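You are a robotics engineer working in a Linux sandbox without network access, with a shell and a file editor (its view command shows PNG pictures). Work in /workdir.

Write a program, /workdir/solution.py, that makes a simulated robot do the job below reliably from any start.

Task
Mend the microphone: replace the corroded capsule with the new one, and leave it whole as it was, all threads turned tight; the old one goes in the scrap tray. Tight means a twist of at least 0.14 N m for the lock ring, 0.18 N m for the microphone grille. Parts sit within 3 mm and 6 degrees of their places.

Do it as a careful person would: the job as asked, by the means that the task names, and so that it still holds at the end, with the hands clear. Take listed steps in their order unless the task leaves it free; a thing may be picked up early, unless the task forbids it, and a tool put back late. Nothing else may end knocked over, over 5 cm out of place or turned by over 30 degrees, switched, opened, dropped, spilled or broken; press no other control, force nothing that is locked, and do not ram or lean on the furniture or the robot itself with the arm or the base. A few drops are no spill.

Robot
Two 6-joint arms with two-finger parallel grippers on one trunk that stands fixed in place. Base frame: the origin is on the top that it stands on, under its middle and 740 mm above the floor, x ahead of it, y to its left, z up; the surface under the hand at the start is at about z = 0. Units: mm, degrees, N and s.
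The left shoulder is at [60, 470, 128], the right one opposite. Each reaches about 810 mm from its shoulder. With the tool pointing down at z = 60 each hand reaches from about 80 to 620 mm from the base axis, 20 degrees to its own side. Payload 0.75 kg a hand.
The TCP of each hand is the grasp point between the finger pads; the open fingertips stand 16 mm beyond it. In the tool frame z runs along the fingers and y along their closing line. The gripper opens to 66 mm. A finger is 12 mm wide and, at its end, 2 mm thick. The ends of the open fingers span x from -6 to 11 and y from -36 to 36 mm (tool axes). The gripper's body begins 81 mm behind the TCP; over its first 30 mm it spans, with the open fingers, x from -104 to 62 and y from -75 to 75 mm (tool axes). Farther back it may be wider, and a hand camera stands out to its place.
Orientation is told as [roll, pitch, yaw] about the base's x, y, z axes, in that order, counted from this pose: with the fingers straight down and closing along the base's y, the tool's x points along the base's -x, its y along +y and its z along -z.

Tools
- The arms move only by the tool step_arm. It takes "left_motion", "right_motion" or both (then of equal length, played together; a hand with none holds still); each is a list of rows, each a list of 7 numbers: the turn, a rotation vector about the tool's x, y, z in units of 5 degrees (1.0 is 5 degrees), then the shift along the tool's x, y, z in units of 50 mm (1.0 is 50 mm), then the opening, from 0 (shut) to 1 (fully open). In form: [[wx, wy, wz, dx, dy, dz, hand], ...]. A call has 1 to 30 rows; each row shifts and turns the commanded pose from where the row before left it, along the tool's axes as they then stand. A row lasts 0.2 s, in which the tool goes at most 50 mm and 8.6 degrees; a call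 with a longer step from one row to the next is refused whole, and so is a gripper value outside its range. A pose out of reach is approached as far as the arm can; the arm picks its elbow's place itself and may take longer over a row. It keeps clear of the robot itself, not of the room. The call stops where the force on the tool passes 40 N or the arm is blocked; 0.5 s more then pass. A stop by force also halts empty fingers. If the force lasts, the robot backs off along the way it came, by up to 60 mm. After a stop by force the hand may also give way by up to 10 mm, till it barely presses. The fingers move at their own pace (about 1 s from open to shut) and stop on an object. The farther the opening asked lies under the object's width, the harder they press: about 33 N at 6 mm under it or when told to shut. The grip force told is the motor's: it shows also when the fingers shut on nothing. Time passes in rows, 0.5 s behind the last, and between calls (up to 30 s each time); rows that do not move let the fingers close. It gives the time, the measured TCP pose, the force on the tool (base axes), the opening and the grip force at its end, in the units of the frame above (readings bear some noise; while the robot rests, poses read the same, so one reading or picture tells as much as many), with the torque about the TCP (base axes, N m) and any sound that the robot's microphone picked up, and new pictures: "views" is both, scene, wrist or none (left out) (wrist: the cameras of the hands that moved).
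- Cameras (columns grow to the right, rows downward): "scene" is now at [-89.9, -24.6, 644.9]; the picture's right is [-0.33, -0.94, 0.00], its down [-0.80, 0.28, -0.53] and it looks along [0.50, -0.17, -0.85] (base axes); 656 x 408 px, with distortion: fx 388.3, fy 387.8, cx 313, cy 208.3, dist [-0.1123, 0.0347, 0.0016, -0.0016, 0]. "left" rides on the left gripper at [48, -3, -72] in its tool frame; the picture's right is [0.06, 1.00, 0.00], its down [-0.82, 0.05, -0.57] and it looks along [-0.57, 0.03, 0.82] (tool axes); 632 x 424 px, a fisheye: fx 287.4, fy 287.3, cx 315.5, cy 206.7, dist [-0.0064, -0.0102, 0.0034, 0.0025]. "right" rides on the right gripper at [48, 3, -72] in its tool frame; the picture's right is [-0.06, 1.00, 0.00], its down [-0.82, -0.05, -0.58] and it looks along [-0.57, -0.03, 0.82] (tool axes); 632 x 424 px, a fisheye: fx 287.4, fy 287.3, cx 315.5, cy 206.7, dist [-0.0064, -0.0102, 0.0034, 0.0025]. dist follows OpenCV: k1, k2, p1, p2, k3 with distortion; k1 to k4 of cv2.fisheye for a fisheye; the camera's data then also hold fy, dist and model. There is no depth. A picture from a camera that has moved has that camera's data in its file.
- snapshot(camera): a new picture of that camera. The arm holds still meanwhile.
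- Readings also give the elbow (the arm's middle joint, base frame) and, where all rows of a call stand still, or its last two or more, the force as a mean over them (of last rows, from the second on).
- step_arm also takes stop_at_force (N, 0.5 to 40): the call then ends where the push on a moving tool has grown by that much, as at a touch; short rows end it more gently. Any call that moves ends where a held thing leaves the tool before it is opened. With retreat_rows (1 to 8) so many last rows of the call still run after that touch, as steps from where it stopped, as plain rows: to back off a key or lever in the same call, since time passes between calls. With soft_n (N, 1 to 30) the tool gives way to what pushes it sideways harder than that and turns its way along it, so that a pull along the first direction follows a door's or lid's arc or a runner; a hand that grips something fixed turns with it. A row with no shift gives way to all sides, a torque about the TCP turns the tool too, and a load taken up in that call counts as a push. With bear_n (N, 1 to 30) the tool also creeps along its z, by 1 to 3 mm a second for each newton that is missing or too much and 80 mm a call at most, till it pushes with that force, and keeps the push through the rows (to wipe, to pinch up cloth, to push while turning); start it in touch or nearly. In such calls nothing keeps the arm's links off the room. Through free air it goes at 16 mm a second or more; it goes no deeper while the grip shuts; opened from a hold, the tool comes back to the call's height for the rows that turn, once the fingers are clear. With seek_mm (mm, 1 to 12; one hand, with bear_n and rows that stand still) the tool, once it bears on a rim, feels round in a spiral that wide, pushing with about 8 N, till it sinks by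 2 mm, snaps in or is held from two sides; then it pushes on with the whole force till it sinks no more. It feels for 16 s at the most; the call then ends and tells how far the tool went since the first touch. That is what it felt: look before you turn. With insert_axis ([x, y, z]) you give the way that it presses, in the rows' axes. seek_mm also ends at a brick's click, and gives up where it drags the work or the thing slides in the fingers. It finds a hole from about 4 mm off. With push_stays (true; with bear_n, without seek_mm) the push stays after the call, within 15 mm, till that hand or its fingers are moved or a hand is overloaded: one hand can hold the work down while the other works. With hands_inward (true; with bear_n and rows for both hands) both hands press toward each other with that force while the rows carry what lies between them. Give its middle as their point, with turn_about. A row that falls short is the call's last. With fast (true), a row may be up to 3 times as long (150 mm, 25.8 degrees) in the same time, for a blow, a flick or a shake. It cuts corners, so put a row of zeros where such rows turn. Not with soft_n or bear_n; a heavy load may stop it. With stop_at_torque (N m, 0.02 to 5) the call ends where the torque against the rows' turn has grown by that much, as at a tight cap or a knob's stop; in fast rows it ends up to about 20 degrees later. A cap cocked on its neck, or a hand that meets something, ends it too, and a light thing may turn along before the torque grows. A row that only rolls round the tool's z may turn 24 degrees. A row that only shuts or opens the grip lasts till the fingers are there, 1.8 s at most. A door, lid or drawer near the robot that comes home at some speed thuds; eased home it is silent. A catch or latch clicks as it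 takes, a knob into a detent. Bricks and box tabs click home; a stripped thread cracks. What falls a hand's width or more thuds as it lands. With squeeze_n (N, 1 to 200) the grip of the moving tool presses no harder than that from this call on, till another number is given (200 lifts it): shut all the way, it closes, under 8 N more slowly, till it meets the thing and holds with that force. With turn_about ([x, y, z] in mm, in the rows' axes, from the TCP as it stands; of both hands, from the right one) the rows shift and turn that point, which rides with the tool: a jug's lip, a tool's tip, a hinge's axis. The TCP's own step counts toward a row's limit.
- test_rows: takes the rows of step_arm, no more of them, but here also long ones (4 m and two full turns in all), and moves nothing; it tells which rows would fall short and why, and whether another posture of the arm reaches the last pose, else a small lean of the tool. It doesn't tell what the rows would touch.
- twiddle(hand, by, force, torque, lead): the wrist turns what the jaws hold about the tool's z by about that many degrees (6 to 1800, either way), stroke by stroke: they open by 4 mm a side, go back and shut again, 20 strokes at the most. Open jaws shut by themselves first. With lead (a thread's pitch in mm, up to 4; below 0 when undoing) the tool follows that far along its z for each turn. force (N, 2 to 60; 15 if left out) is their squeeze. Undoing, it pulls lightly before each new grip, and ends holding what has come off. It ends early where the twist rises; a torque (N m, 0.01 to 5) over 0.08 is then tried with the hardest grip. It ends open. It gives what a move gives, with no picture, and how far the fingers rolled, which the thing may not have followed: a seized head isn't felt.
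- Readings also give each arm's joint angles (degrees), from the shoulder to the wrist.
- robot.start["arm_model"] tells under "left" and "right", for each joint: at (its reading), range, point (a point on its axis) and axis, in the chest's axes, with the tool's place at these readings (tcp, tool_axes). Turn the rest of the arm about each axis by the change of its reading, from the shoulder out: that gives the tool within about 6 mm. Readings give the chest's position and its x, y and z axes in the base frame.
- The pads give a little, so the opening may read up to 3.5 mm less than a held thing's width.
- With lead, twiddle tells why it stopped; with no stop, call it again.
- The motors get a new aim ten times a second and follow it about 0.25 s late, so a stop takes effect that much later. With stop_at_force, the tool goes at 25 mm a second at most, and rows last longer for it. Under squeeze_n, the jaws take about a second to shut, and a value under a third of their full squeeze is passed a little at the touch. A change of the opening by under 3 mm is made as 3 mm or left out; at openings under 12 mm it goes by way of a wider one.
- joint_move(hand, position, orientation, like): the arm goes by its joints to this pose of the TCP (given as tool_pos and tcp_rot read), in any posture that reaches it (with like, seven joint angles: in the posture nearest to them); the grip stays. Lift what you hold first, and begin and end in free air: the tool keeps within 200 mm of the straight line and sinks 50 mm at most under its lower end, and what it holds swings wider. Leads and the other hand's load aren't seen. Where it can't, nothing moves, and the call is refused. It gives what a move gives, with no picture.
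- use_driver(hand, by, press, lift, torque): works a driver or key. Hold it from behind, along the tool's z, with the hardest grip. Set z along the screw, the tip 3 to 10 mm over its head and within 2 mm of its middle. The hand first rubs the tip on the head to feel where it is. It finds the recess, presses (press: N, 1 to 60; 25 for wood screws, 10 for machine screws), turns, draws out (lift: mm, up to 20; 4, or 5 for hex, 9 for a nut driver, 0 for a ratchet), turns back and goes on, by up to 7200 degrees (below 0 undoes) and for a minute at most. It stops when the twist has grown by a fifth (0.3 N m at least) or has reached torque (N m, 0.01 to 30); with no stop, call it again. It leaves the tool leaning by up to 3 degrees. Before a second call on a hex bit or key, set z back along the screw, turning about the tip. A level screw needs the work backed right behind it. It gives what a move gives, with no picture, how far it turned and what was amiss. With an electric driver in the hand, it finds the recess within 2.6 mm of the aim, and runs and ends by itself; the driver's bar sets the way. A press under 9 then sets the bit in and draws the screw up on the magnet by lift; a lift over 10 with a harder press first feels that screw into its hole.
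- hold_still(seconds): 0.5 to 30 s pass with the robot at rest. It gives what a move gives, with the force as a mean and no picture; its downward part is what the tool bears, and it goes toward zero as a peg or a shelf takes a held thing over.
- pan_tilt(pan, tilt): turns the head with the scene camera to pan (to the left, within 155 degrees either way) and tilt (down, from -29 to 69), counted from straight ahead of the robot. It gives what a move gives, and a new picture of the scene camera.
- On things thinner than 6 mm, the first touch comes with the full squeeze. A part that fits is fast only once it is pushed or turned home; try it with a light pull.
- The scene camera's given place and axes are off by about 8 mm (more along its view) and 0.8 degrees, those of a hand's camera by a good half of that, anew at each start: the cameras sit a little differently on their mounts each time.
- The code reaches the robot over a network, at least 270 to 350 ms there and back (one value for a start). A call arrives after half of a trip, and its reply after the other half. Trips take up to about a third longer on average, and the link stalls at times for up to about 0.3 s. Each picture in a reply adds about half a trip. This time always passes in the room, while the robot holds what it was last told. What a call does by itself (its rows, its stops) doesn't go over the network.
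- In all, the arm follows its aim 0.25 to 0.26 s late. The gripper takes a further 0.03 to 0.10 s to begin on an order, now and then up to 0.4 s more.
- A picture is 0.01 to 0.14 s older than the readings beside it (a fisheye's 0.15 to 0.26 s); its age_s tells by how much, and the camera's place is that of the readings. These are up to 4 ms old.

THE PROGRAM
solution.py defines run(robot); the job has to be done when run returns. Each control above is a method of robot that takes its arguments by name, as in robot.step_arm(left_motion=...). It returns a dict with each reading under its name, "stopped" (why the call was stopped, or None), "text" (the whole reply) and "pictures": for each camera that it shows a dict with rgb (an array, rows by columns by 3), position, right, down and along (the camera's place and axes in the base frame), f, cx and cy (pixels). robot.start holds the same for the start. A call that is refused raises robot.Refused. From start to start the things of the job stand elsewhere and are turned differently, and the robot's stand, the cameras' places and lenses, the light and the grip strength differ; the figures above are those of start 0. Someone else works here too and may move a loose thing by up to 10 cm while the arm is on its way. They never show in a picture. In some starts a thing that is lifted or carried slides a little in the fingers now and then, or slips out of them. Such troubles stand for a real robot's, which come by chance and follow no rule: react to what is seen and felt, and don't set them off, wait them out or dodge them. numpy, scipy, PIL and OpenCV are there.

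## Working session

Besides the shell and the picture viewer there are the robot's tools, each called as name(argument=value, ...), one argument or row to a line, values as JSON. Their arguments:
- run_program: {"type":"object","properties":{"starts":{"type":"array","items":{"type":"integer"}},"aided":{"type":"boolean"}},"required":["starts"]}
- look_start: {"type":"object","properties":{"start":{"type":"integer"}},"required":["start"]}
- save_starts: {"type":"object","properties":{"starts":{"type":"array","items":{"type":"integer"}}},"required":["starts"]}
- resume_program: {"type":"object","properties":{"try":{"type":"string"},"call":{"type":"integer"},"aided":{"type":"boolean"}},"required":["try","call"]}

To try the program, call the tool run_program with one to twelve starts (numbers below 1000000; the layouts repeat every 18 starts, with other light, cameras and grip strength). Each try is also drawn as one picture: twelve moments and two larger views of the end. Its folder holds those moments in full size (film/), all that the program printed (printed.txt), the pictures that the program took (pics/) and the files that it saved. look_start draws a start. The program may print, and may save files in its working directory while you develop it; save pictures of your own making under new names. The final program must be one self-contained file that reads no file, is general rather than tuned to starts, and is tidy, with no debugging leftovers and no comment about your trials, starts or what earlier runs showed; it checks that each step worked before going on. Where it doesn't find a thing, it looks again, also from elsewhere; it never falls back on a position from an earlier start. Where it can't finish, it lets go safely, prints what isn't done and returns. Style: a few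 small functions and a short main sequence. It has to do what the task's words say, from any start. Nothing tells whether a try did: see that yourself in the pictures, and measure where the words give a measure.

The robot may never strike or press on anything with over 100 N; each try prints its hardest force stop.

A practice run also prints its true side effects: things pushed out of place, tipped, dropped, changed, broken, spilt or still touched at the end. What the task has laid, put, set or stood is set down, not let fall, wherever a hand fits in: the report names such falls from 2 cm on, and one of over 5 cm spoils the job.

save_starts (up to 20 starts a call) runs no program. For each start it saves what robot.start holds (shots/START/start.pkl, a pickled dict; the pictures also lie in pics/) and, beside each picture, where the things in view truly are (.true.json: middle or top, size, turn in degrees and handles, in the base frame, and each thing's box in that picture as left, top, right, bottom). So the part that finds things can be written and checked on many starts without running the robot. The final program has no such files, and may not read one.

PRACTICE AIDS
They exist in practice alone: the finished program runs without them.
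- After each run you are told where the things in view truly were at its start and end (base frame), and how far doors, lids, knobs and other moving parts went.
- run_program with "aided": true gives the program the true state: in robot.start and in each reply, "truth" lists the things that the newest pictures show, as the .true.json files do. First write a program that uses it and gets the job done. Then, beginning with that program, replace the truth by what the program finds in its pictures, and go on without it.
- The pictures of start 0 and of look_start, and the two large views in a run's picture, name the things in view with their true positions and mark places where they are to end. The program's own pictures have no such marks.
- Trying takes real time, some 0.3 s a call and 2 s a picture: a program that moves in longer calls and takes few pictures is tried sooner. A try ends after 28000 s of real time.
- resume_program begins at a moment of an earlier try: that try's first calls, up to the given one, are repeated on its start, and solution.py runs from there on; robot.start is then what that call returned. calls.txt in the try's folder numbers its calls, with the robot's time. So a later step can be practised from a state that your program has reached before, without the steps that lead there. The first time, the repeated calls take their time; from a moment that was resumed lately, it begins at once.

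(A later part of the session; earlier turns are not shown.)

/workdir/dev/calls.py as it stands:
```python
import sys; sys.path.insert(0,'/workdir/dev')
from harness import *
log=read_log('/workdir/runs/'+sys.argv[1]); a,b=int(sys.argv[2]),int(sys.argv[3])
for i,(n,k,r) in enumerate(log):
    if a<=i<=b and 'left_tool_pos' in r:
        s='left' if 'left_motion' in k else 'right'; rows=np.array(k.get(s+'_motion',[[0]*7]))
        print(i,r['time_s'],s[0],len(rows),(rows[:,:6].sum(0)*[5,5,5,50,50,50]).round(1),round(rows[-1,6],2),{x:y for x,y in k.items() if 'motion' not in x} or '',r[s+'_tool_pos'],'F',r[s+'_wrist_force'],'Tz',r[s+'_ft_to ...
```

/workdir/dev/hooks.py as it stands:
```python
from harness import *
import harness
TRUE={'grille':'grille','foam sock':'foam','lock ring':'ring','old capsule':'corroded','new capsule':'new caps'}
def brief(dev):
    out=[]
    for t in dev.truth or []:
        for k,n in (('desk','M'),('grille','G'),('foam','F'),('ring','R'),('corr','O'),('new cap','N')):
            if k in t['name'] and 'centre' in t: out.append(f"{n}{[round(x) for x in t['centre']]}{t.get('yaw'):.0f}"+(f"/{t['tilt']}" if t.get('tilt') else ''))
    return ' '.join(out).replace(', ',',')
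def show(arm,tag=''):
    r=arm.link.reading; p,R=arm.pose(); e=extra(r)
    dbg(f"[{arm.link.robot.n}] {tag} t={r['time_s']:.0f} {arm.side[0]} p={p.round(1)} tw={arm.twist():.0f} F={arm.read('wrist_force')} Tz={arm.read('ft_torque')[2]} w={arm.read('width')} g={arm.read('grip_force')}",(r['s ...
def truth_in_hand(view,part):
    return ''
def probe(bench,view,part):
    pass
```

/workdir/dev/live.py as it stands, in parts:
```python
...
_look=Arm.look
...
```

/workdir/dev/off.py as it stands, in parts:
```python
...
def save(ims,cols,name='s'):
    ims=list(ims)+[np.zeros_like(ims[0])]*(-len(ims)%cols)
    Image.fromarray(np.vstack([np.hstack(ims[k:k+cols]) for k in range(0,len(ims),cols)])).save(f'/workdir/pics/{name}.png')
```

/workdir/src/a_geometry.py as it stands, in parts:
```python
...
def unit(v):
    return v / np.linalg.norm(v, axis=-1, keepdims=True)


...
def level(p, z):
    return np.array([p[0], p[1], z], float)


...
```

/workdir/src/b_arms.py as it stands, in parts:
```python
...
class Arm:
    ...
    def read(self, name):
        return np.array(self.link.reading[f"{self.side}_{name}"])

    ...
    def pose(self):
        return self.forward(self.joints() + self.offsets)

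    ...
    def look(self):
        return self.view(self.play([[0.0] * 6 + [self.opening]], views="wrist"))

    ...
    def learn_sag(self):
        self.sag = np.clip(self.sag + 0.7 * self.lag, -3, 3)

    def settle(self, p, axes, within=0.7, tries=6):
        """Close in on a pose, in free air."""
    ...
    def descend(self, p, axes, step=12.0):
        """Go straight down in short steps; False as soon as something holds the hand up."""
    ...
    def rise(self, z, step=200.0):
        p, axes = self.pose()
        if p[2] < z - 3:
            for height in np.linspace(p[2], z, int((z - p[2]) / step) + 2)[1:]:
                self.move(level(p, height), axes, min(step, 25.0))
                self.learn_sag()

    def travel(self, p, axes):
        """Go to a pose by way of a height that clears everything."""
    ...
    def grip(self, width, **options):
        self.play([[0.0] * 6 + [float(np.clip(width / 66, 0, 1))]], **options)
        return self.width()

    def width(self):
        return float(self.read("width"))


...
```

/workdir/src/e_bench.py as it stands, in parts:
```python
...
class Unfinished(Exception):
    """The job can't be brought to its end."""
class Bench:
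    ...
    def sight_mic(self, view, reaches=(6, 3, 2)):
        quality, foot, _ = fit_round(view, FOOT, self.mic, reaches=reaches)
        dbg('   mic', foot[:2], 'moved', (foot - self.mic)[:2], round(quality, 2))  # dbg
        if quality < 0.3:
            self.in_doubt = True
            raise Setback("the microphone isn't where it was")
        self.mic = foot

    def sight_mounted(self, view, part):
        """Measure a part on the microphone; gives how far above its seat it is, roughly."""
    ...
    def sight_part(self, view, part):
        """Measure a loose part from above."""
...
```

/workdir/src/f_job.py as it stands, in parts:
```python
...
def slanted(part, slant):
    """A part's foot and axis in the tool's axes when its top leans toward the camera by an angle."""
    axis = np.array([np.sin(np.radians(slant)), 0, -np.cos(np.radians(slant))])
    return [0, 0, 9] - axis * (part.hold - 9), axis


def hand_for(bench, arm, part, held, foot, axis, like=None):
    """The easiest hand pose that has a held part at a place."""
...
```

```bash
cd /workdir; grep -n "CARRY" runs/026_start11/dbg.txt | cut -c1-200; python dev/calls.py 026_start11 298 335 | cut -c1-260
```

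```text
3:CARRY grille left 0 [212.   8. 100.] [0. 0. 1.] -> [108. 120.   0.] [0. 0. 1.]
34:CARRY foam sock left 0 [209.12   6.06 126.  ] [0. 0. 1.] -> [280.  172.    8.5] [0. 0. 1.]
47:CARRY lock ring left 0 [209.77   5.83 111.5 ] [0. 0. 1.] -> [ 96. 220.   0.] [0. 0. 1.]
78:CARRY old capsule right 0 [207.8    5.67 109.  ] [0. 0. 1.] -> [ 248. -184.    4.] [0. 0. 1.]
96:CARRY new capsule left 0 [197.  171.    8.5] [0. 0. 1.] -> [208.45   6.39 109.  ] [0. 0. 1.]
110:CARRY lock ring left 0 [ 96.3  220.26   0.  ] [0. 0. 1.] -> [208.58   5.47 114.7 ] [0. 0. 1.]
148:CARRY foam sock left 0 [281.65 171.32   8.5 ] [0. 0. 1.] -> [198.19   9.91 126.  ] [0. 0. 1.]
159:CARRY foam sock left 0 [279.91 174.43   8.5 ] [0. 0. 1.] -> [198.19   9.91 126.  ] [0. 0. 1.]
298 532.4 l 1 [0. 0. 0. 0. 0. 0.] 0.79  [198.0, 10.6, 128.9] F [-0.3, 0.1, 0.7] Tz 0.02 w 52.0 0.0  
299 534.1 l 4 [ -1.1  -0.3  -0.5   2.9  -0.7 -77.7] 0.79  [197.8, 11.2, 193.0] F [-0.3, -1.4, -3.3] Tz -0.02 w 52.0 0.1  
300 535.1 l 1 [0. 0. 0. 0. 0. 0.] 0.79 {'views': 'wrist'} [198.1, 11.4, 193.7] F [-0.1, -1.1, -3.0] Tz -0.02 w 52.0 0.0  ['342_left.png']
301 536.5 l 1 [ 1.2  0.3 -0.   0.2  1.  -3.8] 0.79  [197.7, 11.9, 208.0] F [-0.7, 6.7, -4.5] Tz 0.0 w 52.0 0.1  
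302 537.6 l 1 [  0.1   0.1  -0.1   0.6   0.3 -12.6] 0.79  [197.7, 12.4, 223.1] F [-2.6, 8.9, -4.4] Tz 0.01 w 52.0 0.1  
303 538.7 l 1 [  0.2   0.   -0.3   0.1   0.6 -11.3] 0.79  [198.1, 11.3, 234.7] F [-2.8, 9.0, -4.3] Tz -0.04 w 52.0 0.1  
304 542.0 l 12 [ -0.4   0.1 -95.  161.   31.9  33.9] 0.82  [280.2, 175.2, 204.1] F [3.3, -5.5, 3.1] Tz 0.0 w 55.0 0.0  
305 543.9 l 5 [  0.1   1.2   1.2  -4.   -4.6 113.5] 0.82  [281.9, 173.0, 99.5] F [0.2, -0.8, 2.5] Tz 0.06 w 55.0 0.0  
306 545.0 l 1 [0. 0. 0. 0. 0. 0.] 0.82 {'views': 'wrist'} [282.0, 173.2, 98.7] F [1.2, -0.6, 1.7] Tz 0.02 w 55.0 0.0  ['348_left.png']
307 546.5 l 2 [ 0.1 -0.   0.5  2.7 -1.4 40.9] 0.82  [280.8, 175.1, 57.8] F [-0.6, -1.5, 2.4] Tz 0.02 w 55.0 0.1  
308 547.8 l 2 [ 0.   0.1 -0.3  0.2 -0.7 13.2] 0.82  [281.5, 174.3, 44.6] F [0.9, -0.7, 1.8] Tz 0.0 w 55.0 0.1  
309 549.1 l 2 [ 0.1  0.1 -0.   1.  -0.7 12.9] 0.82  [280.4, 175.7, 30.6] F [1.1, -0.5, 3.8] Tz -0.03 w 55.0 0.1  
310 551.3 l 1 [0. 0. 0. 0. 0. 0.] 0.49 {'squeeze_n': 3} [280.5, 175.9, 29.3] F [-0.1, -0.1, 2.3] Tz -0.02 w 33.4 2.0  
311 552.3 l 8 [  -0.7   -1.4   -1.6   -0.2   10.5 -184.4] 0.49  [278.3, 178.3, 29.5] F [0.0, -0.3, -1.9] Tz -0.04 w 33.4 0.1 ['stopped in row 1 (left hand): the held thing left the tool; the commanded pose is now the measured one'] 
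312 553.4 l 1 [0. 0. 0. 0. 0. 0.] 0.49 {'views': 'wrist'} [278.6, 178.2, 29.5] F [1.1, -1.9, 2.0] Tz 0.04 w 32.9 1.2  ['355_left.png']
313 556.1 l 8 [  -1.    -1.    -0.1   -0.9   13.4 -181. ] 0.49  [284.2, 177.5, 201.9] F [-0.3, -0.6, -3.3] Tz 0.0 w 32.9 1.5  
314 558.0 l 5 [   0.1   -0.9   18.9 -108.8 -153.1  -10.8] 0.49  [198.8, 11.5, 210.5] F [-2.3, 8.9, -3.2] Tz 0.0 w 32.9 0.5  
315 559.1 l 1 [0. 0. 0. 0. 0. 0.] 0.49 {'views': 'wrist'} [198.9, 11.3, 210.6] F [-2.6, 8.4, -3.8] Tz 0.0 w 32.9 1.2  ['358_left.png']
316 560.6 l 2 [ 0.4 -0.7  0.1  1.6  0.5 33.4] 0.49  [201.9, 9.7, 172.5] F [1.6, -8.2, 1.4] Tz 0.03 w 32.9 1.1  
317 561.7 l 1 [ 0.2 -0.   0.2  1.6 -2.4 -0.3] 0.49  [201.6, 10.6, 170.3] F [2.7, -9.7, 2.4] Tz 0.01 w 32.9 0.7  
318 562.8 l 1 [ 0.1 -0.2  0.   1.  -1.4 -1.7] 0.49  [200.5, 10.4, 170.2] F [3.1, -9.3, 0.9] Tz 0.0 w 32.9 1.3  
319 563.8 l 1 [-0.3 -0.2 -0.2  0.9  0.4 -1.8] 0.49  [199.9, 12.5, 172.7] F [2.7, -10.5, 2.1] Tz -0.01 w 32.9 1.3  
320 564.9 l 1 [-0.1  0.7 -0.1 -3.1 -0.7  4.7] 0.49  [198.9, 12.3, 175.1] F [-2.1, 6.8, -3.4] Tz -0.01 w 32.9 0.9  
321 566.0 l 1 [ 0.3 -0.  -0.3 -1.   0.4  3.3] 0.49  [198.4, 9.5, 177.0] F [-0.4, 1.0, 0.6] Tz -0.04 w 32.9 1.2  
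322 567.1 l 1 [-0.3  1.2  0.2  3.5  1.8  5.7] 0.49  [199.5, 11.2, 173.0] F [0.6, -0.9, 1.8] Tz 0.0 w 32.9 1.3  
323 568.2 l 1 [-0.1 -0.9 -0.1  0.1 -0.8  2.4] 0.49  [200.6, 12.4, 165.9] F [0.6, -4.7, 2.7] Tz 0.01 w 32.9 1.6  
324 570.0 l 2 [ 0.4  0.1  0.6 -0.6 -2.2 10.8] 0.49  [199.5, 12.1, 154.7] F [1.7, -3.8, 2.2] Tz -0.01 w 32.5 0.9  
325 571.3 l 2 [-0.3  0.5  0.1 -0.7  0.1 10.9] 0.49  [199.1, 11.6, 149.8] F [0.8, -1.2, 3.6] Tz 0.02 w 32.4 0.9  
326 572.5 l 1 [-0.1  0.1 -0.1 -0.1  0.3  3.6] 0.49  [199.4, 11.2, 145.9] F [1.3, -0.9, 2.4] Tz 0.01 w 32.4 1.1  
327 574.0 l 1 [0. 0. 0. 0. 0. 0.] 0.82  [199.5, 11.8, 144.2] F [-0.4, 1.2, 1.2] Tz 0.0 w 54.3 0.0  
328 575.4 l 3 [ -0.1  -0.4  -0.4  -0.5   2.7 -70.8] 0.82  [199.0, 12.4, 210.4] F [-1.8, 9.4, -3.0] Tz 0.03 w 54.3 0.0  
329 576.5 l 1 [0. 0. 0. 0. 0. 0.] 0.82 {'views': 'wrist'} [199.0, 12.4, 210.7] F [-2.7, 8.5, -4.3] Tz -0.01 w 54.3 0.1  ['372_left.png']
330 577.9 l 1 [  0.    0.2  -0.1   0.5   0.4 -13. ] 0.82  [198.9, 11.5, 223.7] F [-1.8, 9.5, -4.6] Tz -0.06 w 54.3 0.1  
331 579.0 l 1 [  0.1   0.   -0.1   0.8   0.8 -13.5] 0.82  [198.6, 12.2, 238.4] F [-2.8, 8.8, -5.1] Tz -0.02 w 54.3 0.1  
332 580.1 l 1 [  0.1   0.   -0.2   0.2   0.5 -12.5] 0.82  [198.5, 12.7, 250.2] F [-2.9, 10.1, -6.1] Tz 0.0 w 54.3 0.0  
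333 582.8 l 9 [  0.3  -0.2   0.1 299.5 125.6  -0.9] 0.82  [233.8, 332.9, 260.4] F [2.9, -2.7, 2.1] Tz 0.02 w 54.3 0.0  
334 584.2 l 3 [  -0.3    0.3   19.9 -105.3  -46.7  -21.4] 0.82  [202.0, 227.4, 277.2] F [-2.3, 3.5, -3.2] Tz 0.01 w 54.3 0.1  
335 585.3 l 1 [0. 0. 0. 0. 0. 0.] 0.82 {'views': 'wrist'} [202.3, 226.5, 277.3] F [-2.3, 2.5, -2.4] Tz -0.04 w 54.3 0.1  ['379_right.png', '379_left.png']
```

```bash
cd /workdir; for s in 0 11 2 6; do echo == $s; grep -n -A14 "CARRY foam" runs/026_start$s/dbg.txt | cut -c1-210 | sed -n 16,48p; done | head -150
```

```text
== 0
--
210:CARRY foam sock right 0 [  96.11 -167.74    0.  ] [0. 0. 1.] -> [273.11  -7.48 126.  ] [0. 0. 1.]
211-      [407] 456_right M[276,-8,60]-76 N[276,-8,127]-142 F[98,-168,15]-72 G[147,-79,34]10 O[227,-193,22]-86
212-   part foam sock likeness 0.84 [  94.71 -169.14    0.  ] [0. 0. 1.] moved [-1.4 -1.4]
213-      edges 0.96 [  96.21 -167.76    0.  ]
214-[411] closed on foam sock t=776 r p=[  96.2 -168.    23.7] tw=-3 F=[-0.9  0.1  3.6] Tz=-0.01 w=32.7 g=6.9  
215-SETBACK a move was stopped: stopped in row 1 (right hand): the held thing left the tool; the commanded pose is now the measured one
216-[412] setback t=778 l p=[228.6 333.5 261. ] tw=-34 F=[0.3 0.1 0.2] Tz=0.02 w=40.7 g=0.1 stopped in row 1 (right hand): the held thing left the tool; 
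217-[412] setback t=778 r p=[  96.  -171.4   23.7] tw=-3 F=[0.1 2.1 0.6] Tz=-0.06 w=33.1 g=0.6 stopped in row 1 (right hand): the held thing left the tool; 
218-      [413] 462_right M[276,-8,60]-76 N[276,-8,127]-142 F[99,-167,15]-77 G[147,-79,34]10 O[227,-193,22]-86
219-   held likeness [0.74]
220-   in hand foam sock 0.56 shift [-6.55 -0.07  1.54] pitch -2.8 ('true-tcp', array([ 3.51,  4.94, -8.74]), 0)
221:CARRY foam sock right 0 [  96.21 -167.76    0.  ] [0. 0. 1.] -> [273.11  -7.48 126.  ] [0. 0. 1.]
222-      [416] 465_right M[276,-8,60]-76 N[276,-8,127]-142 F[275,-3,203]-88 R[276,-8,119]-141 G[147,-79,34]10 O[227,-193,22]-86
223-   held likeness [0.69]
224-   in hand foam sock 0.66 shift [-6.5  -0.37  2.43] pitch 1.4 ('true-tcp', array([ 4.96,  3.76, -8.38]), 0)
225-   mic [272.89  -7.23] moved [-0.22  0.25] 0.88
226-[420] entry t=790 r p=[272.4  -7.7 175.5] tw=5 F=[ 3.5  6.5 -0.4] Tz=0.01 w=32.3 g=0.7  
227-[424] lowered 3.9 t=795 r p=[273.1  -7.4 153.7] tw=5 F=[-3.  -7.7  0. ] Tz=0.02 w=33.1 g=3.0  
228-      [427] 476_right M[276,-8,60]-76 N[276,-9,127]-142 F[323,82,15]-92 R[276,-8,119]-141 G[147,-79,34]10 O[227,-193,22]-86
229-   mic [272.88  -7.28] moved [-0.01 -0.05] 0.88
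230-   mounted foam sock 0 likeness -0.24 edges 0.01 [0.38 2.78 1.46]
231-   mounted foam sock 8 likeness -0.2 edges 0.02 [ 3.89  2.03 -3.35]
232-   mounted foam sock 16 likeness -0.16 edges 0.02 [ 1.78 -0.4  -4.37]
233-SETBACK the foam sock isn't on the microphone
234-[427] setback t=800 l p=[228.6 333.5 261. ] tw=-34 F=[ 0.4 -0.2  0.6] Tz=0.0 w=40.7 g=0.0  
235-[427] setback t=800 r p=[273.6  -6.1 213.3] tw=5 F=[3.1 6.5 3.1] Tz=-0.04 w=54.0 g=0.1  
--
243:CARRY foam sock left -30 [319.  82.   0.] [0. 0. 1.] -> [276.  -8. 126.] [0. 0. 1.]
244-      [453] 504_left M[276,-8,60]-76 N[276,-9,127]-142 F[323,82,15]-92 R[276,-8,119]-141 G[147,-79,34]10 O[227,-193,22]-86
245-   part foam sock likeness 0.96 [319.  82.   0.] [0. 0. 1.] moved [0. 0.]
246-      edges 0.7 [319.97  83.29   0.  ]
247-[458] closed on foam sock t=865 l p=[319.2  88.1  23.8] tw=-62 F=[-3.   3.3  1.6] Tz=0.01 w=33.1 g=1.7  
== 11
--
148:CARRY foam sock left 0 [281.65 171.32   8.5 ] [0. 0. 1.] -> [198.19   9.91 126.  ] [0. 0. 1.]
149-      [306] 348_left M[196,12,60]-80 N[195,12,127]-117 F[278,176,24]-59 G[107,121,34]-26 O[246,-182,22]-87
150-   part foam sock likeness 0.88 [280.25 172.72   8.5 ] [0. 0. 1.] moved [-1.4  1.4]
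151-      edges 0.89 [279.91 174.43   8.5 ]
152-[310] closed on foam sock t=551 l p=[279.6 174.6  31. ] tw=1 F=[-0.1 -0.1  2.3] Tz=-0.02 w=33.4 g=2.0  
153-SETBACK a move was stopped: stopped in row 1 (left hand): the held thing left the tool; the commanded pose is now the measured one
154-[311] setback t=552 l p=[277.3 177.   31.2] tw=1 F=[ 0.  -0.3 -1.9] Tz=-0.04 w=33.4 g=0.1 stopped in row 1 (left hand): the held thing left the tool;  
155-[311] setback t=552 r p=[ 228.7 -332.4  263.3] tw=29 F=[ 0.4 -0.6  0.2] Tz=0.0 w=40.6 g=0.0 stopped in row 1 (left hand): the held thing left the tool;  
156-      [312] 355_left M[196,12,60]-80 N[195,12,127]-117 F[277,178,24]-60 G[107,121,34]-26 O[246,-182,22]-87
157-   held likeness [0.82]
158-   in hand foam sock 0.54 shift [-2.69  0.93  4.03] pitch 5.1 ('true-tcp', array([-0.64,  1.14, -7.18]), 0)
159:CARRY foam sock left 0 [279.91 174.43   8.5 ] [0. 0. 1.] -> [198.19   9.91 126.  ] [0. 0. 1.]
160-      [315] 358_left M[196,12,60]-80 N[195,12,127]-117 F[196,12,206]-80/1 R[196,12,119]-164 G[107,121,34]-26 O[246,-182,22]-87
161-   held likeness [0.83]
162-   in hand foam sock 0.53 shift [-2.7   0.92  4.22] pitch 5.5 ('true-tcp', array([-1.66,  0.94, -6.76]), 1)
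163-   mic [198.33  10.71] moved [0.15 0.8 ] 0.8
164-[322] entry t=567 l p=[198.2  10.8 175.3] tw=0 F=[ 0.6 -0.9  1.8] Tz=0.0 w=32.9 g=1.3  
165-[326] lowered -0.4 t=572 l p=[198.2  10.7 148.1] tw=1 F=[ 1.3 -0.9  2.4] Tz=0.01 w=32.4 g=1.1  
166-      [329] 372_left M[196,12,60]-80 N[197,13,127]-119 F[258,-111,18]-175/90 R[196,12,119]-164 G[107,121,34]-26 O[246,-182,22]-87
167-   mic [198.18  10.7 ] moved [-0.15 -0.01] 0.91
168-   mounted foam sock 0 likeness -0.26 edges 0.0 [0. 0. 0.]
169-   mounted foam sock 8 likeness -0.28 edges 0.0 [0. 0. 0.]
170-   mounted foam sock 16 likeness -0.28 edges 0.0 [0. 0. 0.]
171-SETBACK the foam sock isn't on the microphone
172-[329] setback t=576 l p=[197.8  12.1 212.9] tw=0 F=[-2.7  8.5 -4.3] Tz=-0.01 w=54.3 g=0.1  
173-[329] setback t=576 r p=[ 228.7 -332.4  263.3] tw=29 F=[-0.6  0.   0.1] Tz=0.03 w=40.6 g=0.0  
== 2
--
150:CARRY foam sock left 0 [300.44 207.27   8.5 ] [0. 0. 1.] -> [171.23  14.5  126.  ] [0. 0. 1.]
151-      [304] 347_left M[172,16,60]-118 N[172,16,127]-123 F[299,211,24]-77 R[172,16,119]-171 G[121,154,34]-74 O[229,-182,22]-129
152-   part foam sock likeness 0.88 [299.04 208.67   8.5 ] [0. 0. 1.] moved [-1.4  1.4]
153-      edges 0.97 [298.78 209.47   8.5 ]
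154-[308] closed on foam sock t=545 l p=[298.3 210.3  30.2] tw=-1 F=[ 1.7 -1.8  1.9] Tz=0.02 w=32.1 g=1.2  
155-      [312] 356_left M[172,16,60]-118 N[172,16,127]-123 F[243,215,27]-83/90 R[172,16,119]-171 G[121,154,34]-74 O[229,-182,22]-129
156-   held likeness [-0.29]
157-SETBACK the foam sock slipped out
158-[312] setback t=552 l p=[170.8  12.8 210.4] tw=-2 F=[  2.4 -10.8   2.7] Tz=0.0 w=32.7 g=0.1  
159-[312] setback t=552 r p=[ 228.3 -333.5  261.9] tw=29 F=[-0.2 -0.5  0.8] Tz=-0.01 w=40.8 g=0.0  
160-fixtures [172.  16.   0.] 0.8634242 [ 228. -184.    0.] 0.81295204
161-   blob [244. 216.   0.] 0.7083516
162-      [328] 373_left M[172,16,60]-118 N[172,16,127]-123 F[243,215,27]-83/90 G[121,154,34]-74 O[229,-182,22]-129
163-      [332] 377_left M[172,16,60]-118 N[172,16,127]-123 F[243,215,27]-83/90 R[172,16,119]-171 G[121,154,34]-74 O[229,-182,22]-129
164-      [336] 381_left M[172,16,60]-118 N[172,16,127]-123 F[243,215,27]-83/90 G[121,154,34]-74 O[229,-182,22]-129
--
167:CARRY foam sock left 90 [258.61 216.05  25.6 ] [-0.99 -0.14  0.  ] -> [281.92 223.12  26.6 ] [-0.94  0.33  0.  ]
168-      [340] 386_left M[172,16,60]-118 N[172,16,127]-123 F[243,215,27]-83/90 G[121,154,34]-74 O[229,-182,22]-129
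169-   part foam sock likeness 0.95 [258.61 216.05  25.6 ] [-0.99 -0.14  0.  ] moved [0. 0.]
170-[344] closed on foam sock t=616 l p=[242.2 213.5  32.9] tw=64 F=[ 0.3 -2.   1.5] Tz=0.0 w=32.9 g=8.2  
171-SETBACK a move was stopped: stopped in row 1 (left hand): the held thing left the tool; the commanded pose is now the measured one
172-[345] setback t=618 l p=[240.  216.2  33. ] tw=64 F=[-0.5  1.8 -0.9] Tz=0.01 w=32.4 g=1.7 stopped in row 1 (left hand): the held thing left the tool;  
173-[345] setback t=618 r p=[ 229.1 -332.6  261.9] tw=29 F=[ 1.3 -0.1 -0.2] Tz=0.03 w=40.8 g=0.0 stopped in row 1 (left hand): the held thing left the tool;  
174-      [346] 392_left M[172,16,60]-118 N[172,16,127]-123 F[241,218,27]-83/90 G[121,154,34]-74 O[229,-182,22]-129
175-   held likeness [0.89]
176-   in hand foam sock 0.61 shift [-0.82  0.26  2.71] pitch 10.5 ('true-tcp', array([ 1.01,  1.88, -6.03]), 90)
177:CARRY foam sock left 90 [258.61 216.05  25.6 ] [-0.99 -0.14  0.  ] -> [281.92 223.12  26.6 ] [-0.94  0.33  0.  ]
178-      [350] 396_left M[172,16,60]-118 N[172,16,127]-123 F[269,231,93]-111/91 G[121,154,34]-74 O[229,-182,22]-129
179-   held likeness [0.92]
180-   in hand foam sock 0.59 shift [-0.87  0.28  2.8 ] pitch 11.1 ('true-tcp', array([ 1.15,  1.18, -6.04]), 91)
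181-[351] entry t=628 l p=[266.  229.5  47.2] tw=32 F=[ 1.7 -1.8  3.1] Tz=0.0 w=32.4 g=1.3  
182-[354] lowered -1.0 t=631 l p=[266. 228.  33.] tw=31 F=[ 0.7 -1.2  2.5] Tz=0.01 w=32.4 g=0.9  
== 6
--
56:CARRY foam sock right 90 [ 290.43 -179.31   17.1 ] [0.24 0.97 0.  ] -> [ 304.12 -225.84   18.1 ] [-0.28 -0.96  0.  ]
57-      [128] 158_right M[300,-15,60]-75 N[109,209,12]49/96 F[296,-164,18]163/90 R[300,-15,119]-75 G[159,-47,34]-25 O[300,-15,127]-75
58-   part foam sock likeness 0.94 [ 290.43 -177.91   17.1 ] [0.24 0.97 0.  ] moved [0.  1.4]
59-[132] closed on foam sock t=273 r p=[ 293.2 -161.3   25.4] tw=-160 F=[0.4 0.9 3.1] Tz=0.04 w=32.1 g=0.9 stopped in row 1 (right hand): the held thing left the tool; 
60-      [136] 167_right M[300,-15,60]-75 N[109,209,12]49/96 F[303,-237,86]-17/92 R[300,-15,119]-75 G[159,-47,34]-25 O[300,-15,127]-75
61-   held likeness [0.89]
62-   in hand foam sock 0.47 shift [-1.68  0.27  2.99] pitch -1.5 ('true-tcp', array([ 3.53,  4.9 , -6.97]), 92)
63-[137] entry t=286 r p=[ 300.9 -240.9   39.4] tw=26 F=[0.9 1.3 2.2] Tz=-0.02 w=32.1 g=0.5  
64-[140] lowered -1.0 t=289 r p=[ 299.2 -240.8   25.4] tw=26 F=[1.9 1.  1.7] Tz=0.0 w=32.1 g=0.8  
65-      [143] 175_right M[300,-15,60]-75 N[109,209,12]49/96 F[303,-238,18]-14/86 R[300,-15,119]-75 G[159,-47,34]-25 O[300,-15,127]-75
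66-   part foam sock likeness 0.83 [ 298.65 -226.65   18.1 ] [-0. -1.  0.] moved [-5.46 -0.81]
67:CARRY foam sock right 45 [ 298.65 -226.65   18.1 ] [-0. -1.  0.] -> [ 300. -240.    0.] [0. 0. 1.]
68-      [147] 179_right M[300,-15,60]-75 N[109,209,12]49/96 F[303,-238,18]-14/86 R[300,-15,119]-75 G[159,-47,34]-25 O[300,-15,127]-75
69-   part foam sock likeness 0.92 [ 301.32 -228.64   18.1 ] [-0.28 -0.96  0.  ] moved [ 2.66 -1.99]
70-[152] closed on foam sock t=308 r p=[ 294.6 -249.    24.5] tw=132 F=[-1.1 -0.2  1.9] Tz=0.02 w=32.3 g=0.5 stopped in row 1 (right hand): the held thing left the tool; 
71-      [156] 189_right M[300,-15,60]-75 N[109,209,12]49/96 F[302,-240,76]-102/177 R[300,-15,119]-75 G[159,-47,34]-25 O[300,-15,127]-75
72-   held likeness [0.83]
73-   in hand foam sock 0.93 shift [ 1.65  0.59 -1.19] pitch -3.8 ('true-tcp', array([ -4.11,  -0.31, -10.26]), 177)
74-[157] entry t=319 r p=[ 306.2 -238.3   33.8] tw=-24 F=[1.2 0.1 2.6] Tz=0.02 w=32.3 g=0.5  
75-[160] lowered 0.0 t=322 r p=[ 306.1 -238.6   21.4] tw=-23 F=[-2.  -1.1  4. ] Tz=0.05 w=32.6 g=1.2  
76-      [163] 197_right M[300,-15,60]-75 N[109,209,12]49/96 F[302,-238,15]-102/180 R[300,-15,119]-75 G[159,-47,34]-25 O[300,-15,127]-75
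77-   part foam sock likeness 0.94 [ 300. -240.    0.] [0. 0. 1.] moved [0. 0.]
78-      edges 0.52 [ 298.86 -240.11    0.  ]
79-SETBACK the foam sock isn't where it was
80-[163] setback t=326 l p=[228.3 330.3 260.5] tw=-32 F=[-0.1  0.1 -0.4] Tz=-0.02 w=66.0 g=0.1  
81-[163] setback t=326 r p=[ 307.  -237.9   86.4] tw=-25 F=[ 0.9  0.2 -4.7] Tz=-0.04 w=54.8 g=0.0  
--
87:CARRY foam sock right 0 [ 299.  -240.     8.5] [0. 0. 1.] -> [ 300. -240.    0.] [0. 0. 1.]
88-      [179] 215_right M[300,-15,60]-75 N[109,209,12]49/96 F[302,-238,15]-102/180 R[300,-15,119]-75 G[159,-47,34]-25 O[300,-15,127]-75
89-   part foam sock likeness 0.85 [ 299.  -240.     8.5] [0. 0. 1.] moved [0. 0.]
90-      edges 0.95 [ 299.16 -238.73    8.5 ]
91-[184] closed on foam sock t=368 r p=[ 298.3 -240.    32.7] tw=2 F=[ 3.8  3.2 -2.6] Tz=0.03 w=32.6 g=1.7  
```

```bash
cd /workdir; cat > solution.py <<'EOF'
import sys; sys.path.insert(0,'/workdir/dev')
import live
from live import *
_mount=live.mount
def F(arm,tag):
    d=arm.link.robot; v=live._look(arm); t={k:[x for x in d.truth if k in x['name'] and 'centre' in x] for k in ('foam','desk')}
    f=t['foam'][0] if t['foam'] else {}
    dbg(f"X [{d.n}] {tag} p={arm.pose()[0].round(1)} w={arm.width()} g={arm.read('grip_force')} Fz={arm.read('wrist_force')[2]} foam",f.get('centre'),f.get('size'),f.get('tilt'),'mic',t['desk'][0]['centre'] if t['desk'] else '')
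    return v
def tol(arm,f,*a,**k):
    for _ in range(5):
        try: return f(*a,**k)
        except Setback as e: dbg('X   stop',arm.width(),arm.read('grip_force'),str(e)[20:90])
def trial(bench,part,arm,shut,n):
    dbg('X VARIANT',shut,n)
    held=slanted(part,0); p,axes=hand_for(bench,arm,part,held,part.foot,UP)
    arm.opening=54/66; arm.travel(p+UP*HOVER,axes); bench.sight_part(arm.look(),part)
    p,axes=hand_for(bench,arm,part,held,part.foot,UP,like=axes)
    arm.settle(p+UP*27,axes,2.0); arm.descend(p,axes,16.0); arm.settle(p,axes,0.7,8); F(arm,'before')
    arm.grip(shut,squeeze_n=n); dbg('X  gripped',arm.width(),arm.read('grip_force')); F(arm,'closed'); F(arm,'again')
    home=part.foot.copy()
    p,axes=hand_for(bench,arm,part,held,level(bench.mic,126),UP)
    tol(arm,arm.travel,p+UP*HOVER,axes); v=F(arm,'hover'); bench.sight_mic(v,(12,6,3,2))
    p,axes=hand_for(bench,arm,part,held,level(bench.mic,126),UP,like=axes)
    tol(arm,arm.settle,p+UP*27,axes,0.6,10); F(arm,'entry')
    for z in (17,10,4,0):
        tol(arm,arm.move,p+UP*z,axes,4.0); arm.learn_sag(); F(arm,f'z{z}')
    arm.grip(54); arm.rise(p[2]+HOVER); F(arm,'left')
    part.mounted=True; part.foot=level(bench.mic,126)
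    bench.sight_mounted(arm.look(),part)
    arm.settle(p+UP*27,axes,2.0); arm.descend(p,axes,16.0); arm.settle(p,axes,0.7,8)
    arm.grip(shut,squeeze_n=n); F(arm,'closed on mic')
    tol(arm,arm.rise,p[2]+30,10.0); F(arm,'off')
    p,axes=hand_for(bench,arm,part,held,home,UP)
    tol(arm,arm.travel,p+UP*HOVER,axes); F(arm,'carried'); tol(arm,arm.descend,p,axes); arm.grip(54); arm.rise(p[2]+HOVER); F(arm,'parked')
    part.mounted=False; part.foot=home
def mount(bench,part):
    if part.name!='foam sock': return _mount(bench,part)
    arm=bench.arms[0]
    for shut,n in ((0,8),(30,20),(0,3),(0,15),(31.5,20)):
        trial(bench,part,arm,shut,n)
    raise Unfinished('experiment over')
live.mount=mount
def run(robot): live.run(robot,'026_start11',300)
EOF
sed -n 298,303p runs/026_start11/calls.txt
```

```text
298 532.4 s step_arm
299 534.1 s step_arm
300 535.1 s step_arm
301 536.5 s step_arm
302 537.6 s step_arm
303 538.7 s step_arm
```

resume_program(
  try="026_start11",
  call=300,
  aided=true,
)

```text
start 11: the program ran to its end; ended at 607 s after 34 calls; force stops 0; side effects: none; picture: runs/027_start11/film.png
truly, at the start (base frame, mm): desk microphone middle [209.0, 9.0, 60.0], turned -80.0 degrees; new capsule middle [195.0, 172.0, 29.0], turned -92.0 degrees; microphone grille middle [209.0, 9.0, 134.0], turned -80.0 degrees; scrap tray top [242.0, -187.0, 4.0], turned -87.0 degrees; scrap tray middle [242.0, -187.0, 15.0], turned -87.0 degrees; microphone board middle [257.0, 220.0, 11.0], turned -92.0 degrees; microphone leaflet middle [540.0, 3.0, 133.0], turned -91.0 degrees; blue plug middle [449.0, 296.0, 15.0], turned 49.0 degrees; blue plug middle [487.0, 296.0, 15.0], turned 42.0 degrees; red plug middle [521.0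, 296.0, 15.0], turned 42.0 degrees; teal t-shirt middle [522.0, -352.0, 44.0], its own corners (two of the hem, then the upper outer ends) [[428.0, -360.0, 4.0], [532.0, -334.0, 2.0], [441.0, -481.0, 12.0], [453.0, -293.0, 1.0]], the middle of its top edge [632.0, -384.0, 4.0], 12% lying open; red plug middle [559.0, 296.0, 15.0], turned 76.0 degrees; blue patch lead middle [468.0, 393.0, 11.0]; orange plug middle [593.0, 296.0, 15.0], turned 54.0 degrees; short lead board middle [540.0, 360.0, 5.0], turned -90.0 degrees; red patch lead middle [540.0, 392.0, 11.0]
truly, at the end (base frame, mm): desk microphone middle [196.0, 12.0, 60.0], turned -80.0 degrees; new capsule middle [195.0, 12.0, 127.0], turned -118.0 degrees; foam sock middle [204.0, 13.0, 153.0], turned -91.0 degrees; lock ring middle [196.0, 12.0, 119.0], turned -164.0 degrees; microphone grille middle [107.0, 121.0, 34.0], turned -26.0 degrees; corroded capsule middle [246.0, -182.0, 22.0], turned -87.0 degrees; scrap tray top [242.0, -187.0, 4.0], turned -87.0 degrees; microphone board middle [256.0, 223.0, 11.0], turned -93.0 degrees; scrap tray middle [242.0, -187.0, 15.0], turned -87.0 degrees; blue plug middle [449.0, 296.0, 15.0], turned 49.0 degrees; blue patch lead middle [468.0, 393.0, 11.0]; blue plug middle [487.0, 296.0, 15.0], turned 42.0 degrees; teal t-shirt middle [522.0, -352.0, 44.0], its own corners (two of the hem, then the upper outer ends) [[428.0, -360.0, 4.0], [532.0, -334.0, 2.0], [441.0, -481.0, 12.0], [453.0, -293.0, 1.0]], the middle of its top edge [632.0, -384.0, 4.0], 12% lying open; red plug middle [521.0, 296.0, 15.0], turned 42.0 degrees; red patch lead middle [540.0, 392.0, 11.0]; short lead board middle [540.0, 360.0, 5.0], turned -90.0 degrees
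Not done: the foam sock isn't on the microphone
```

```bash
cd /workdir; grep -A200 "X VARIANT" runs/027_start11/dbg.txt | cut -c1-220; ls runs/027_start11/pics
```

```text
X VARIANT 0 8
      [304] 348_left M[196,12,60]-80 N[195,12,127]-117 F[278,176,24]-59 G[107,121,34]-26 O[246,-182,22]-87
   part foam sock likeness 0.88 [280.25 172.72   8.5 ] [0. 0. 1.] moved [-1.4  1.4]
      edges 0.85 [280.03 174.04   8.5 ]
X [308] before p=[279.7 174.3  31.6] w=55.0 g=0.1 Fz=2.0 foam [278.0, 176.0, 24.0] [36.0, 36.0, 30.0] 0 mic [196.0, 12.0, 60.0]
X  gripped 31.5 3.1
X [310] closed p=[278.9 174.4  30.7] w=27.2 g=5.4 Fz=5.2 foam [278.0, 176.0, 24.0] [36.0, 36.0, 30.0] 0 mic [196.0, 12.0, 60.0]
X [311] again p=[278.9 174.3  30.7] w=27.0 g=5.9 Fz=4.5 foam [278.0, 176.0, 24.0] [36.0, 36.0, 30.0] 0 mic [196.0, 12.0, 60.0]
X [314] hover p=[203.6   8.3 216.3] w=27.0 g=5.9 Fz=-3.9 foam [202.0, 10.0, 209.0] [36.0, 36.0, 30.0] 1 mic [196.0, 12.0, 60.0]
   mic [198.29  10.25] moved [0.11 0.35] 0.84
X [318] entry p=[198.4  10.4 178.2] w=27.0 g=5.5 Fz=2.5 foam [197.0, 12.0, 172.0] [36.0, 36.0, 30.0] 1 mic [196.0, 12.0, 60.0]
X [320] z17 p=[198.3  10.7 169. ] w=27.0 g=5.8 Fz=2.6 foam [197.0, 13.0, 163.0] [36.0, 36.0, 30.0] 1 mic [196.0, 12.0, 60.0]
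X [322] z10 p=[198.8  10.5 166.1] w=27.0 g=5.4 Fz=5.2 foam [197.0, 12.0, 160.0] [36.0, 36.0, 30.0] 1 mic [196.0, 12.0, 60.0]
X [324] z4 p=[199.1  10.1 158.6] w=25.5 g=6.2 Fz=8.8 foam [198.0, 10.0, 159.0] [36.0, 36.0, 30.0] 5 mic [196.0, 12.0, 60.0]
X [326] z0 p=[199.   10.9 152.9] w=25.4 g=6.2 Fz=8.3 foam [199.0, 12.0, 159.0] [36.0, 36.0, 30.0] 6 mic [196.0, 12.0, 60.0]
X [329] left p=[194.7  11.2 210.8] w=54.3 g=0.1 Fz=-3.8 foam [204.0, 13.0, 153.0] [36.0, 36.0, 30.0] 30 mic [196.0, 12.0, 60.0]
      [330] 375_left M[196,12,60]-80 N[195,12,127]-118 F[204,13,153]-91/30 R[196,12,119]-164 G[107,121,34]-26 O[246,-182,22]-87
   mic [198.21  10.32] moved [-0.09  0.07] 0.77
   mounted foam sock 0 likeness 0.65 edges 0.38 [ 4.68 -3.26 -1.07]
   mounted foam sock 8 likeness 0.64 edges 0.39 [  5.03  -3.65 -11.61]
   mounted foam sock 16 likeness 0.65 edges 0.34 [ 3.95 -0.73 -4.11]
END calls 334 sim 607.1 cpu 21
343_left.json
343_left.png
348_left.json
348_left.png
352_left.json
352_left.png
354_left.json
354_left.png
355_left.json
355_left.png
358_left.json
358_left.png
362_left.json
362_left.png
365_left.json
365_left.png
367_left.json
367_left.png
369_left.json
369_left.png
371_left.json
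371_left.png
374_left.json
374_left.png
375_left.json
375_left.png
```

```bash
cd /workdir; python - <<'EOF'
from PIL import Image
import numpy as np
ims=[np.array(Image.open(f'runs/027_start11/pics/{n}_left.png').convert('RGB').crop((166,120,466,424)).resize((600,608),Image.BICUBIC)) for n in (352,355,362,367,371,374)]
Image.fromarray(np.vstack([np.hstack(ims[:3]),np.hstack(ims[3:])])).save('pics/s.png')
EOF
```

```text
(no output)
```

View /workdir/pics/s.png

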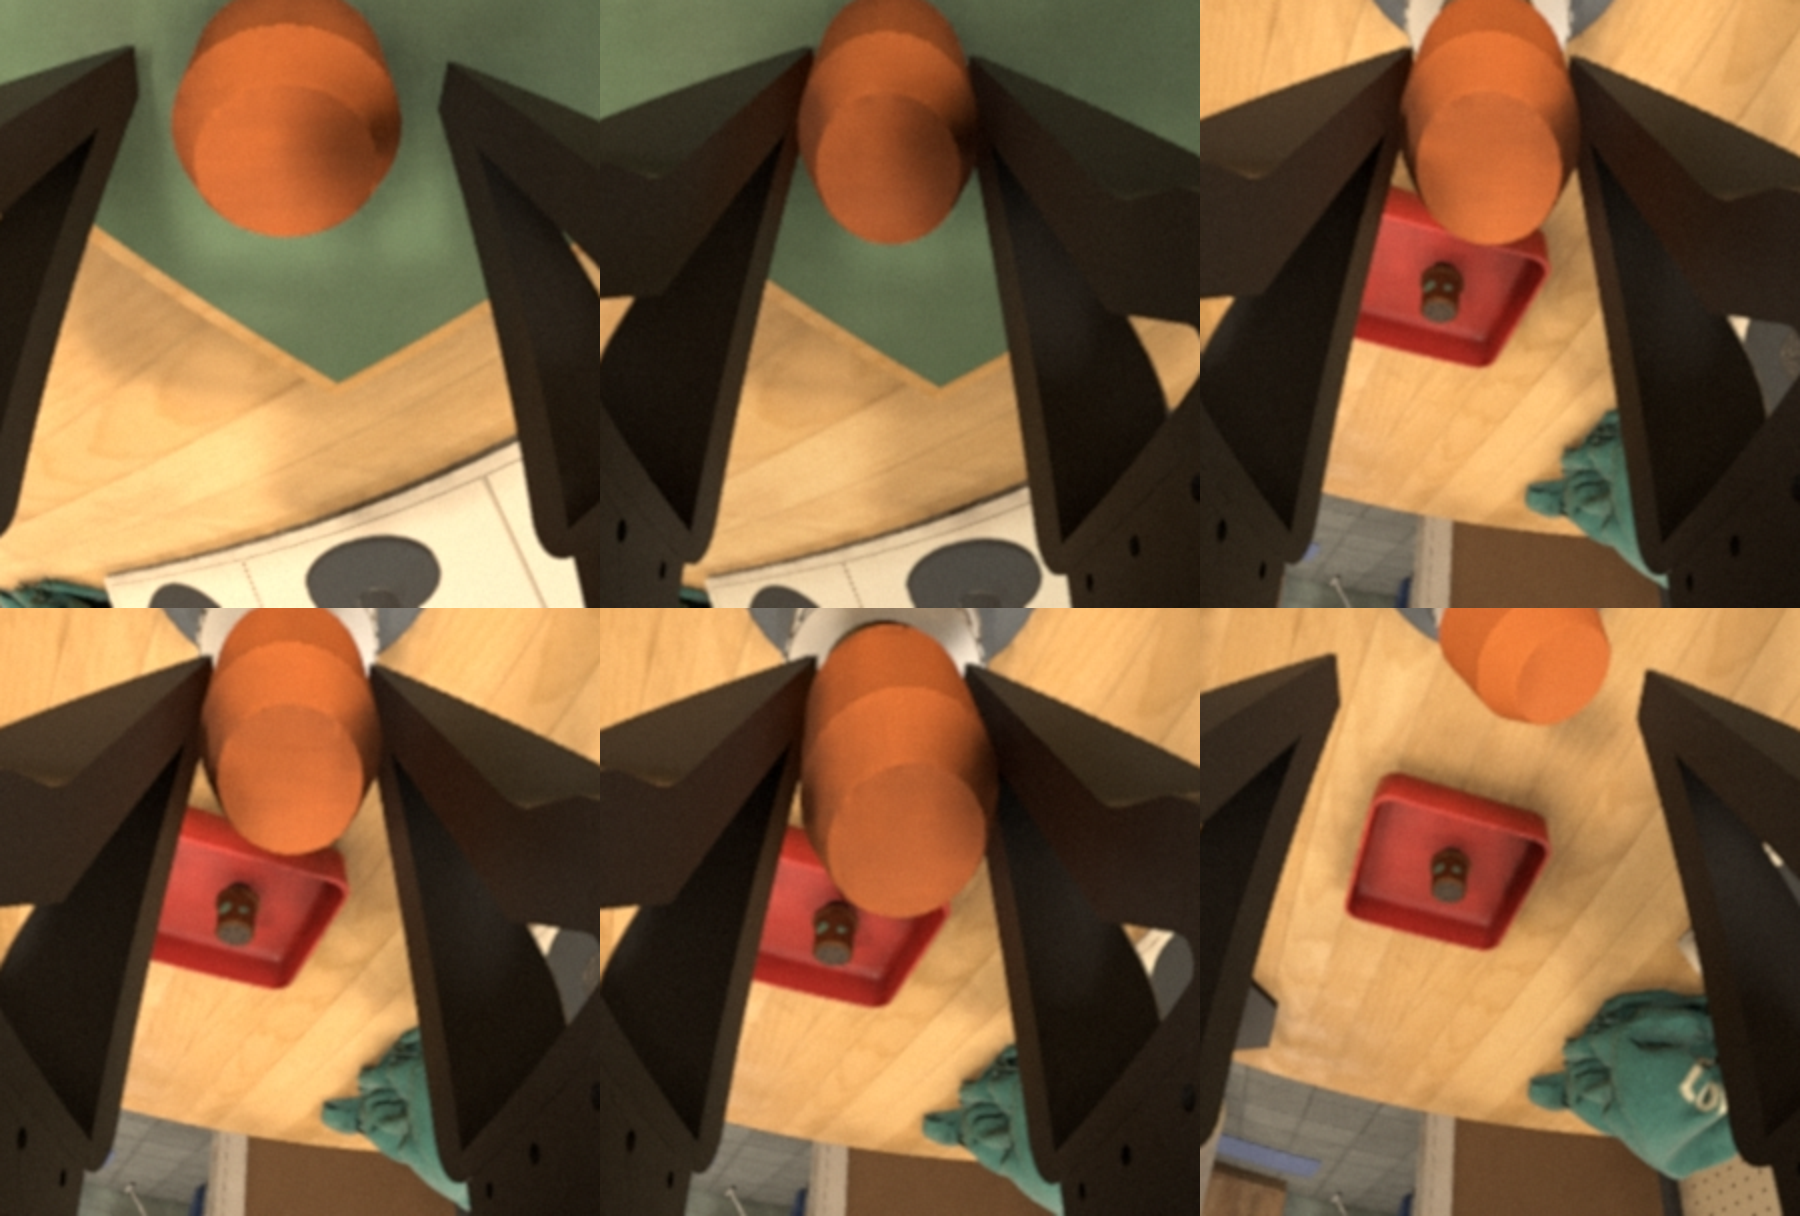

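```bash
cd /workdir; cat > dev/foamx.py <<'EOF'
import sys; sys.path.insert(0,'/workdir/dev')
import live
from live import *
_mount=live.mount
def T(arm):
    d=arm.link.robot; v=live._look(arm); t={k:[x for x in d.truth if k in x['name'] and 'centre' in x] for k in ('foam','desk')}
    f=t['foam'][0] if t['foam'] else {'centre':[0,0,0]}
    return v,np.array(f['centre']),f.get('tilt')
def F(arm,tag):
    v,c,t=T(arm)
    dbg(f"X [{arm.link.robot.n}] {tag} p={arm.pose()[0].round(1)} w={arm.width()} g={arm.read('grip_force')} Fz={arm.read('wrist_force')[2]} foam",c,t)
    return v,c,t
def tol(arm,f,*a,**k):
    for _ in range(5):
        try: return f(*a,**k)
        except Setback as e: dbg('X   stop',arm.width(),arm.read('grip_force'),str(e)[20:90])
def take(bench,part,arm,grips):
    held=slanted(part,0); p,axes=hand_for(bench,arm,part,held,part.foot,UP)
    arm.opening=54/66; arm.travel(p+UP*HOVER,axes); bench.sight_part(arm.look(),part)
    p,axes=hand_for(bench,arm,part,held,part.foot,UP,like=axes)
    arm.settle(p+UP*27,axes,2.0); arm.descend(p,axes,16.0); arm.settle(p,axes,0.5,8)
    out=[]
    for shut,n in grips:
        arm.grip(shut,squeeze_n=n); out.append((arm.width(),float(arm.read('grip_force')))); arm.grip(shut); out.append((arm.width(),float(arm.read('grip_force'))))
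    p,axes=arm.pose(); held=axes.T@(part.foot-p)*[1,0,1],unit(axes.T@UP*[1,0,1]); dbg('X take',out,held[0])
    p,axes=hand_for(bench,arm,part,held,level(bench.mic,126),UP)
    tol(arm,arm.travel,p+UP*HOVER,axes); v,_,_=F(arm,'hover'); bench.sight_mic(v,(12,6,3,2))
    return hand_for(bench,arm,part,held,level(bench.mic,126),UP,like=axes)
def back(bench,part,arm,slid):
    p,axes=hand_for(bench,arm,part,slanted(part,0),part.foot,UP)
    tol(arm,arm.travel,p+UP*HOVER,axes); tol(arm,arm.descend,p-UP*min(slid,7),axes); arm.grip(54); arm.rise(p[2]+HOVER)
def install(experiment,run_name,call):
    def mount(bench,part):
        if part.name!='foam sock': return _mount(bench,part)
        experiment(bench,part); raise Unfinished('experiment over')
    live.mount=mount
    return lambda robot: live.run(robot,run_name,call)
EOF
cat > solution.py <<'EOF'
import sys; sys.path.insert(0,'/workdir/dev')
from foamx import *
def experiment(bench,part):
    arm=bench.arms[0]; fresh=False
    for d in [(-1,0),(0,0),(-2,0),(-3,0),(-4,0),(1,0),(2,0),(-1,1),(-1,-1),(-1,2),(-1,-2),(-1,3),(-1,-3)]:
        if not fresh:
            p,axes=take(bench,part,arm,[(32.5,3)]); fresh=True; slid=0; w0=arm.width()
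        q=p+[d[0],d[1],-slid]
        tol(arm,arm.settle,q+UP*25,axes,0.35,12); v,c0,t0=T(arm); a=arm.pose()[0]
        for z in (20,15):
            tol(arm,arm.move,q+UP*z,axes,3.0); arm.learn_sag()
        v,c,t=T(arm); b=arm.pose()[0]
        dbg('X TRY',d,'start',(a-p).round(1),'end',(b-p).round(1),'foam',c0,t0,'->',c,t,'w',arm.width(),arm.read('grip_force'),'IN' if c[2]<158 else 'blocked' if c[2]-c0[2]-(b-a)[2]>1.5 else '?')
        slid=max(0,c[2]-b[2]+6.5); tol(arm,arm.move,q+UP*30,axes,5.0)
        if slid>6 or abs(arm.width()-w0)>0.9 or t>5:
            back(bench,part,arm,slid); fresh=False
    dbg('X axes',axes)
run=install(experiment,'026_start11',300)
EOF
```

```text
(no output)
```

resume_program(
  try="026_start11",
  call=300,
  aided=true,
)

```text
start 11: the program ran to its end; ended at 834 s after 213 calls; force stops 0; side effects: none; picture: runs/028_start11/film.png
truly, at the start (base frame, mm): desk microphone middle [209.0, 9.0, 60.0], turned -80.0 degrees; new capsule middle [195.0, 172.0, 29.0], turned -92.0 degrees; microphone grille middle [209.0, 9.0, 134.0], turned -80.0 degrees; scrap tray top [242.0, -187.0, 4.0], turned -87.0 degrees; scrap tray middle [242.0, -187.0, 15.0], turned -87.0 degrees; microphone board middle [257.0, 220.0, 11.0], turned -92.0 degrees; microphone leaflet middle [540.0, 3.0, 133.0], turned -91.0 degrees; blue plug middle [449.0, 296.0, 15.0], turned 49.0 degrees; blue plug middle [487.0, 296.0, 15.0], turned 42.0 degrees; red plug middle [521.0, 296.0, 15.0], turned 42.0 degrees; teal t-shirt middle [522.0, -352.0, 44.0], its own corners (two of the hem, then the upper outer ends) [[428.0, -360.0, 4.0], [532.0, -334.0, 2.0], [441.0, -481.0, 12.0], [453.0, -293.0, 1.0]], the middle of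 its top edge [632.0, -384.0, 4.0], 12% lying open; red plug middle [559.0, 296.0, 15.0], turned 76.0 degrees; blue patch lead middle [468.0, 393.0, 11.0]; orange plug middle [593.0, 296.0, 15.0], turned 54.0 degrees; short lead board middle [540.0, 360.0, 5.0], turned -90.0 degrees; red patch lead middle [540.0, 392.0, 11.0]
truly, at the end (base frame, mm): desk microphone middle [196.0, 12.0, 60.0], turned -80.0 degrees; new capsule middle [195.0, 13.0, 127.0], turned -118.0 degrees; foam sock middle [191.0, 6.0, 153.0], turned -95.0 degrees; lock ring middle [196.0, 12.0, 119.0], turned -164.0 degrees; microphone grille middle [107.0, 121.0, 34.0], turned -26.0 degrees; corroded capsule middle [246.0, -182.0, 22.0], turned -87.0 degrees; scrap tray top [242.0, -187.0, 4.0], turned -87.0 degrees; microphone board middle [256.0, 223.0, 11.0], turned -93.0 degrees; scrap tray middle [242.0, -187.0, 15.0], turned -87.0 degrees; blue plug middle [449.0, 296.0, 15.0], turned 49.0 degrees; blue patch lead middle [468.0, 393.0, 11.0]; blue plug middle [487.0, 296.0, 15.0], turned 42.0 degrees; teal t-shirt middle [522.0, -352.0, 44.0], its own corners (two of the hem, then the upper outer ends) [[428.0, -360.0, 4.0], [532.0, -334.0, 2.0], [441.0, -481.0, 12.0], [453.0, -293.0, 1.0]], the middle of its top edge [632.0, -384.0, 4.0], 12% lying open; red plug middle [521.0, 296.0, 15.0], turned 42.0 degrees; red patch lead middle [540.0, 392.0, 11.0]; short lead board middle [540.0, 360.0, 5.0], turned -90.0 degrees
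Not done: experiment over
```

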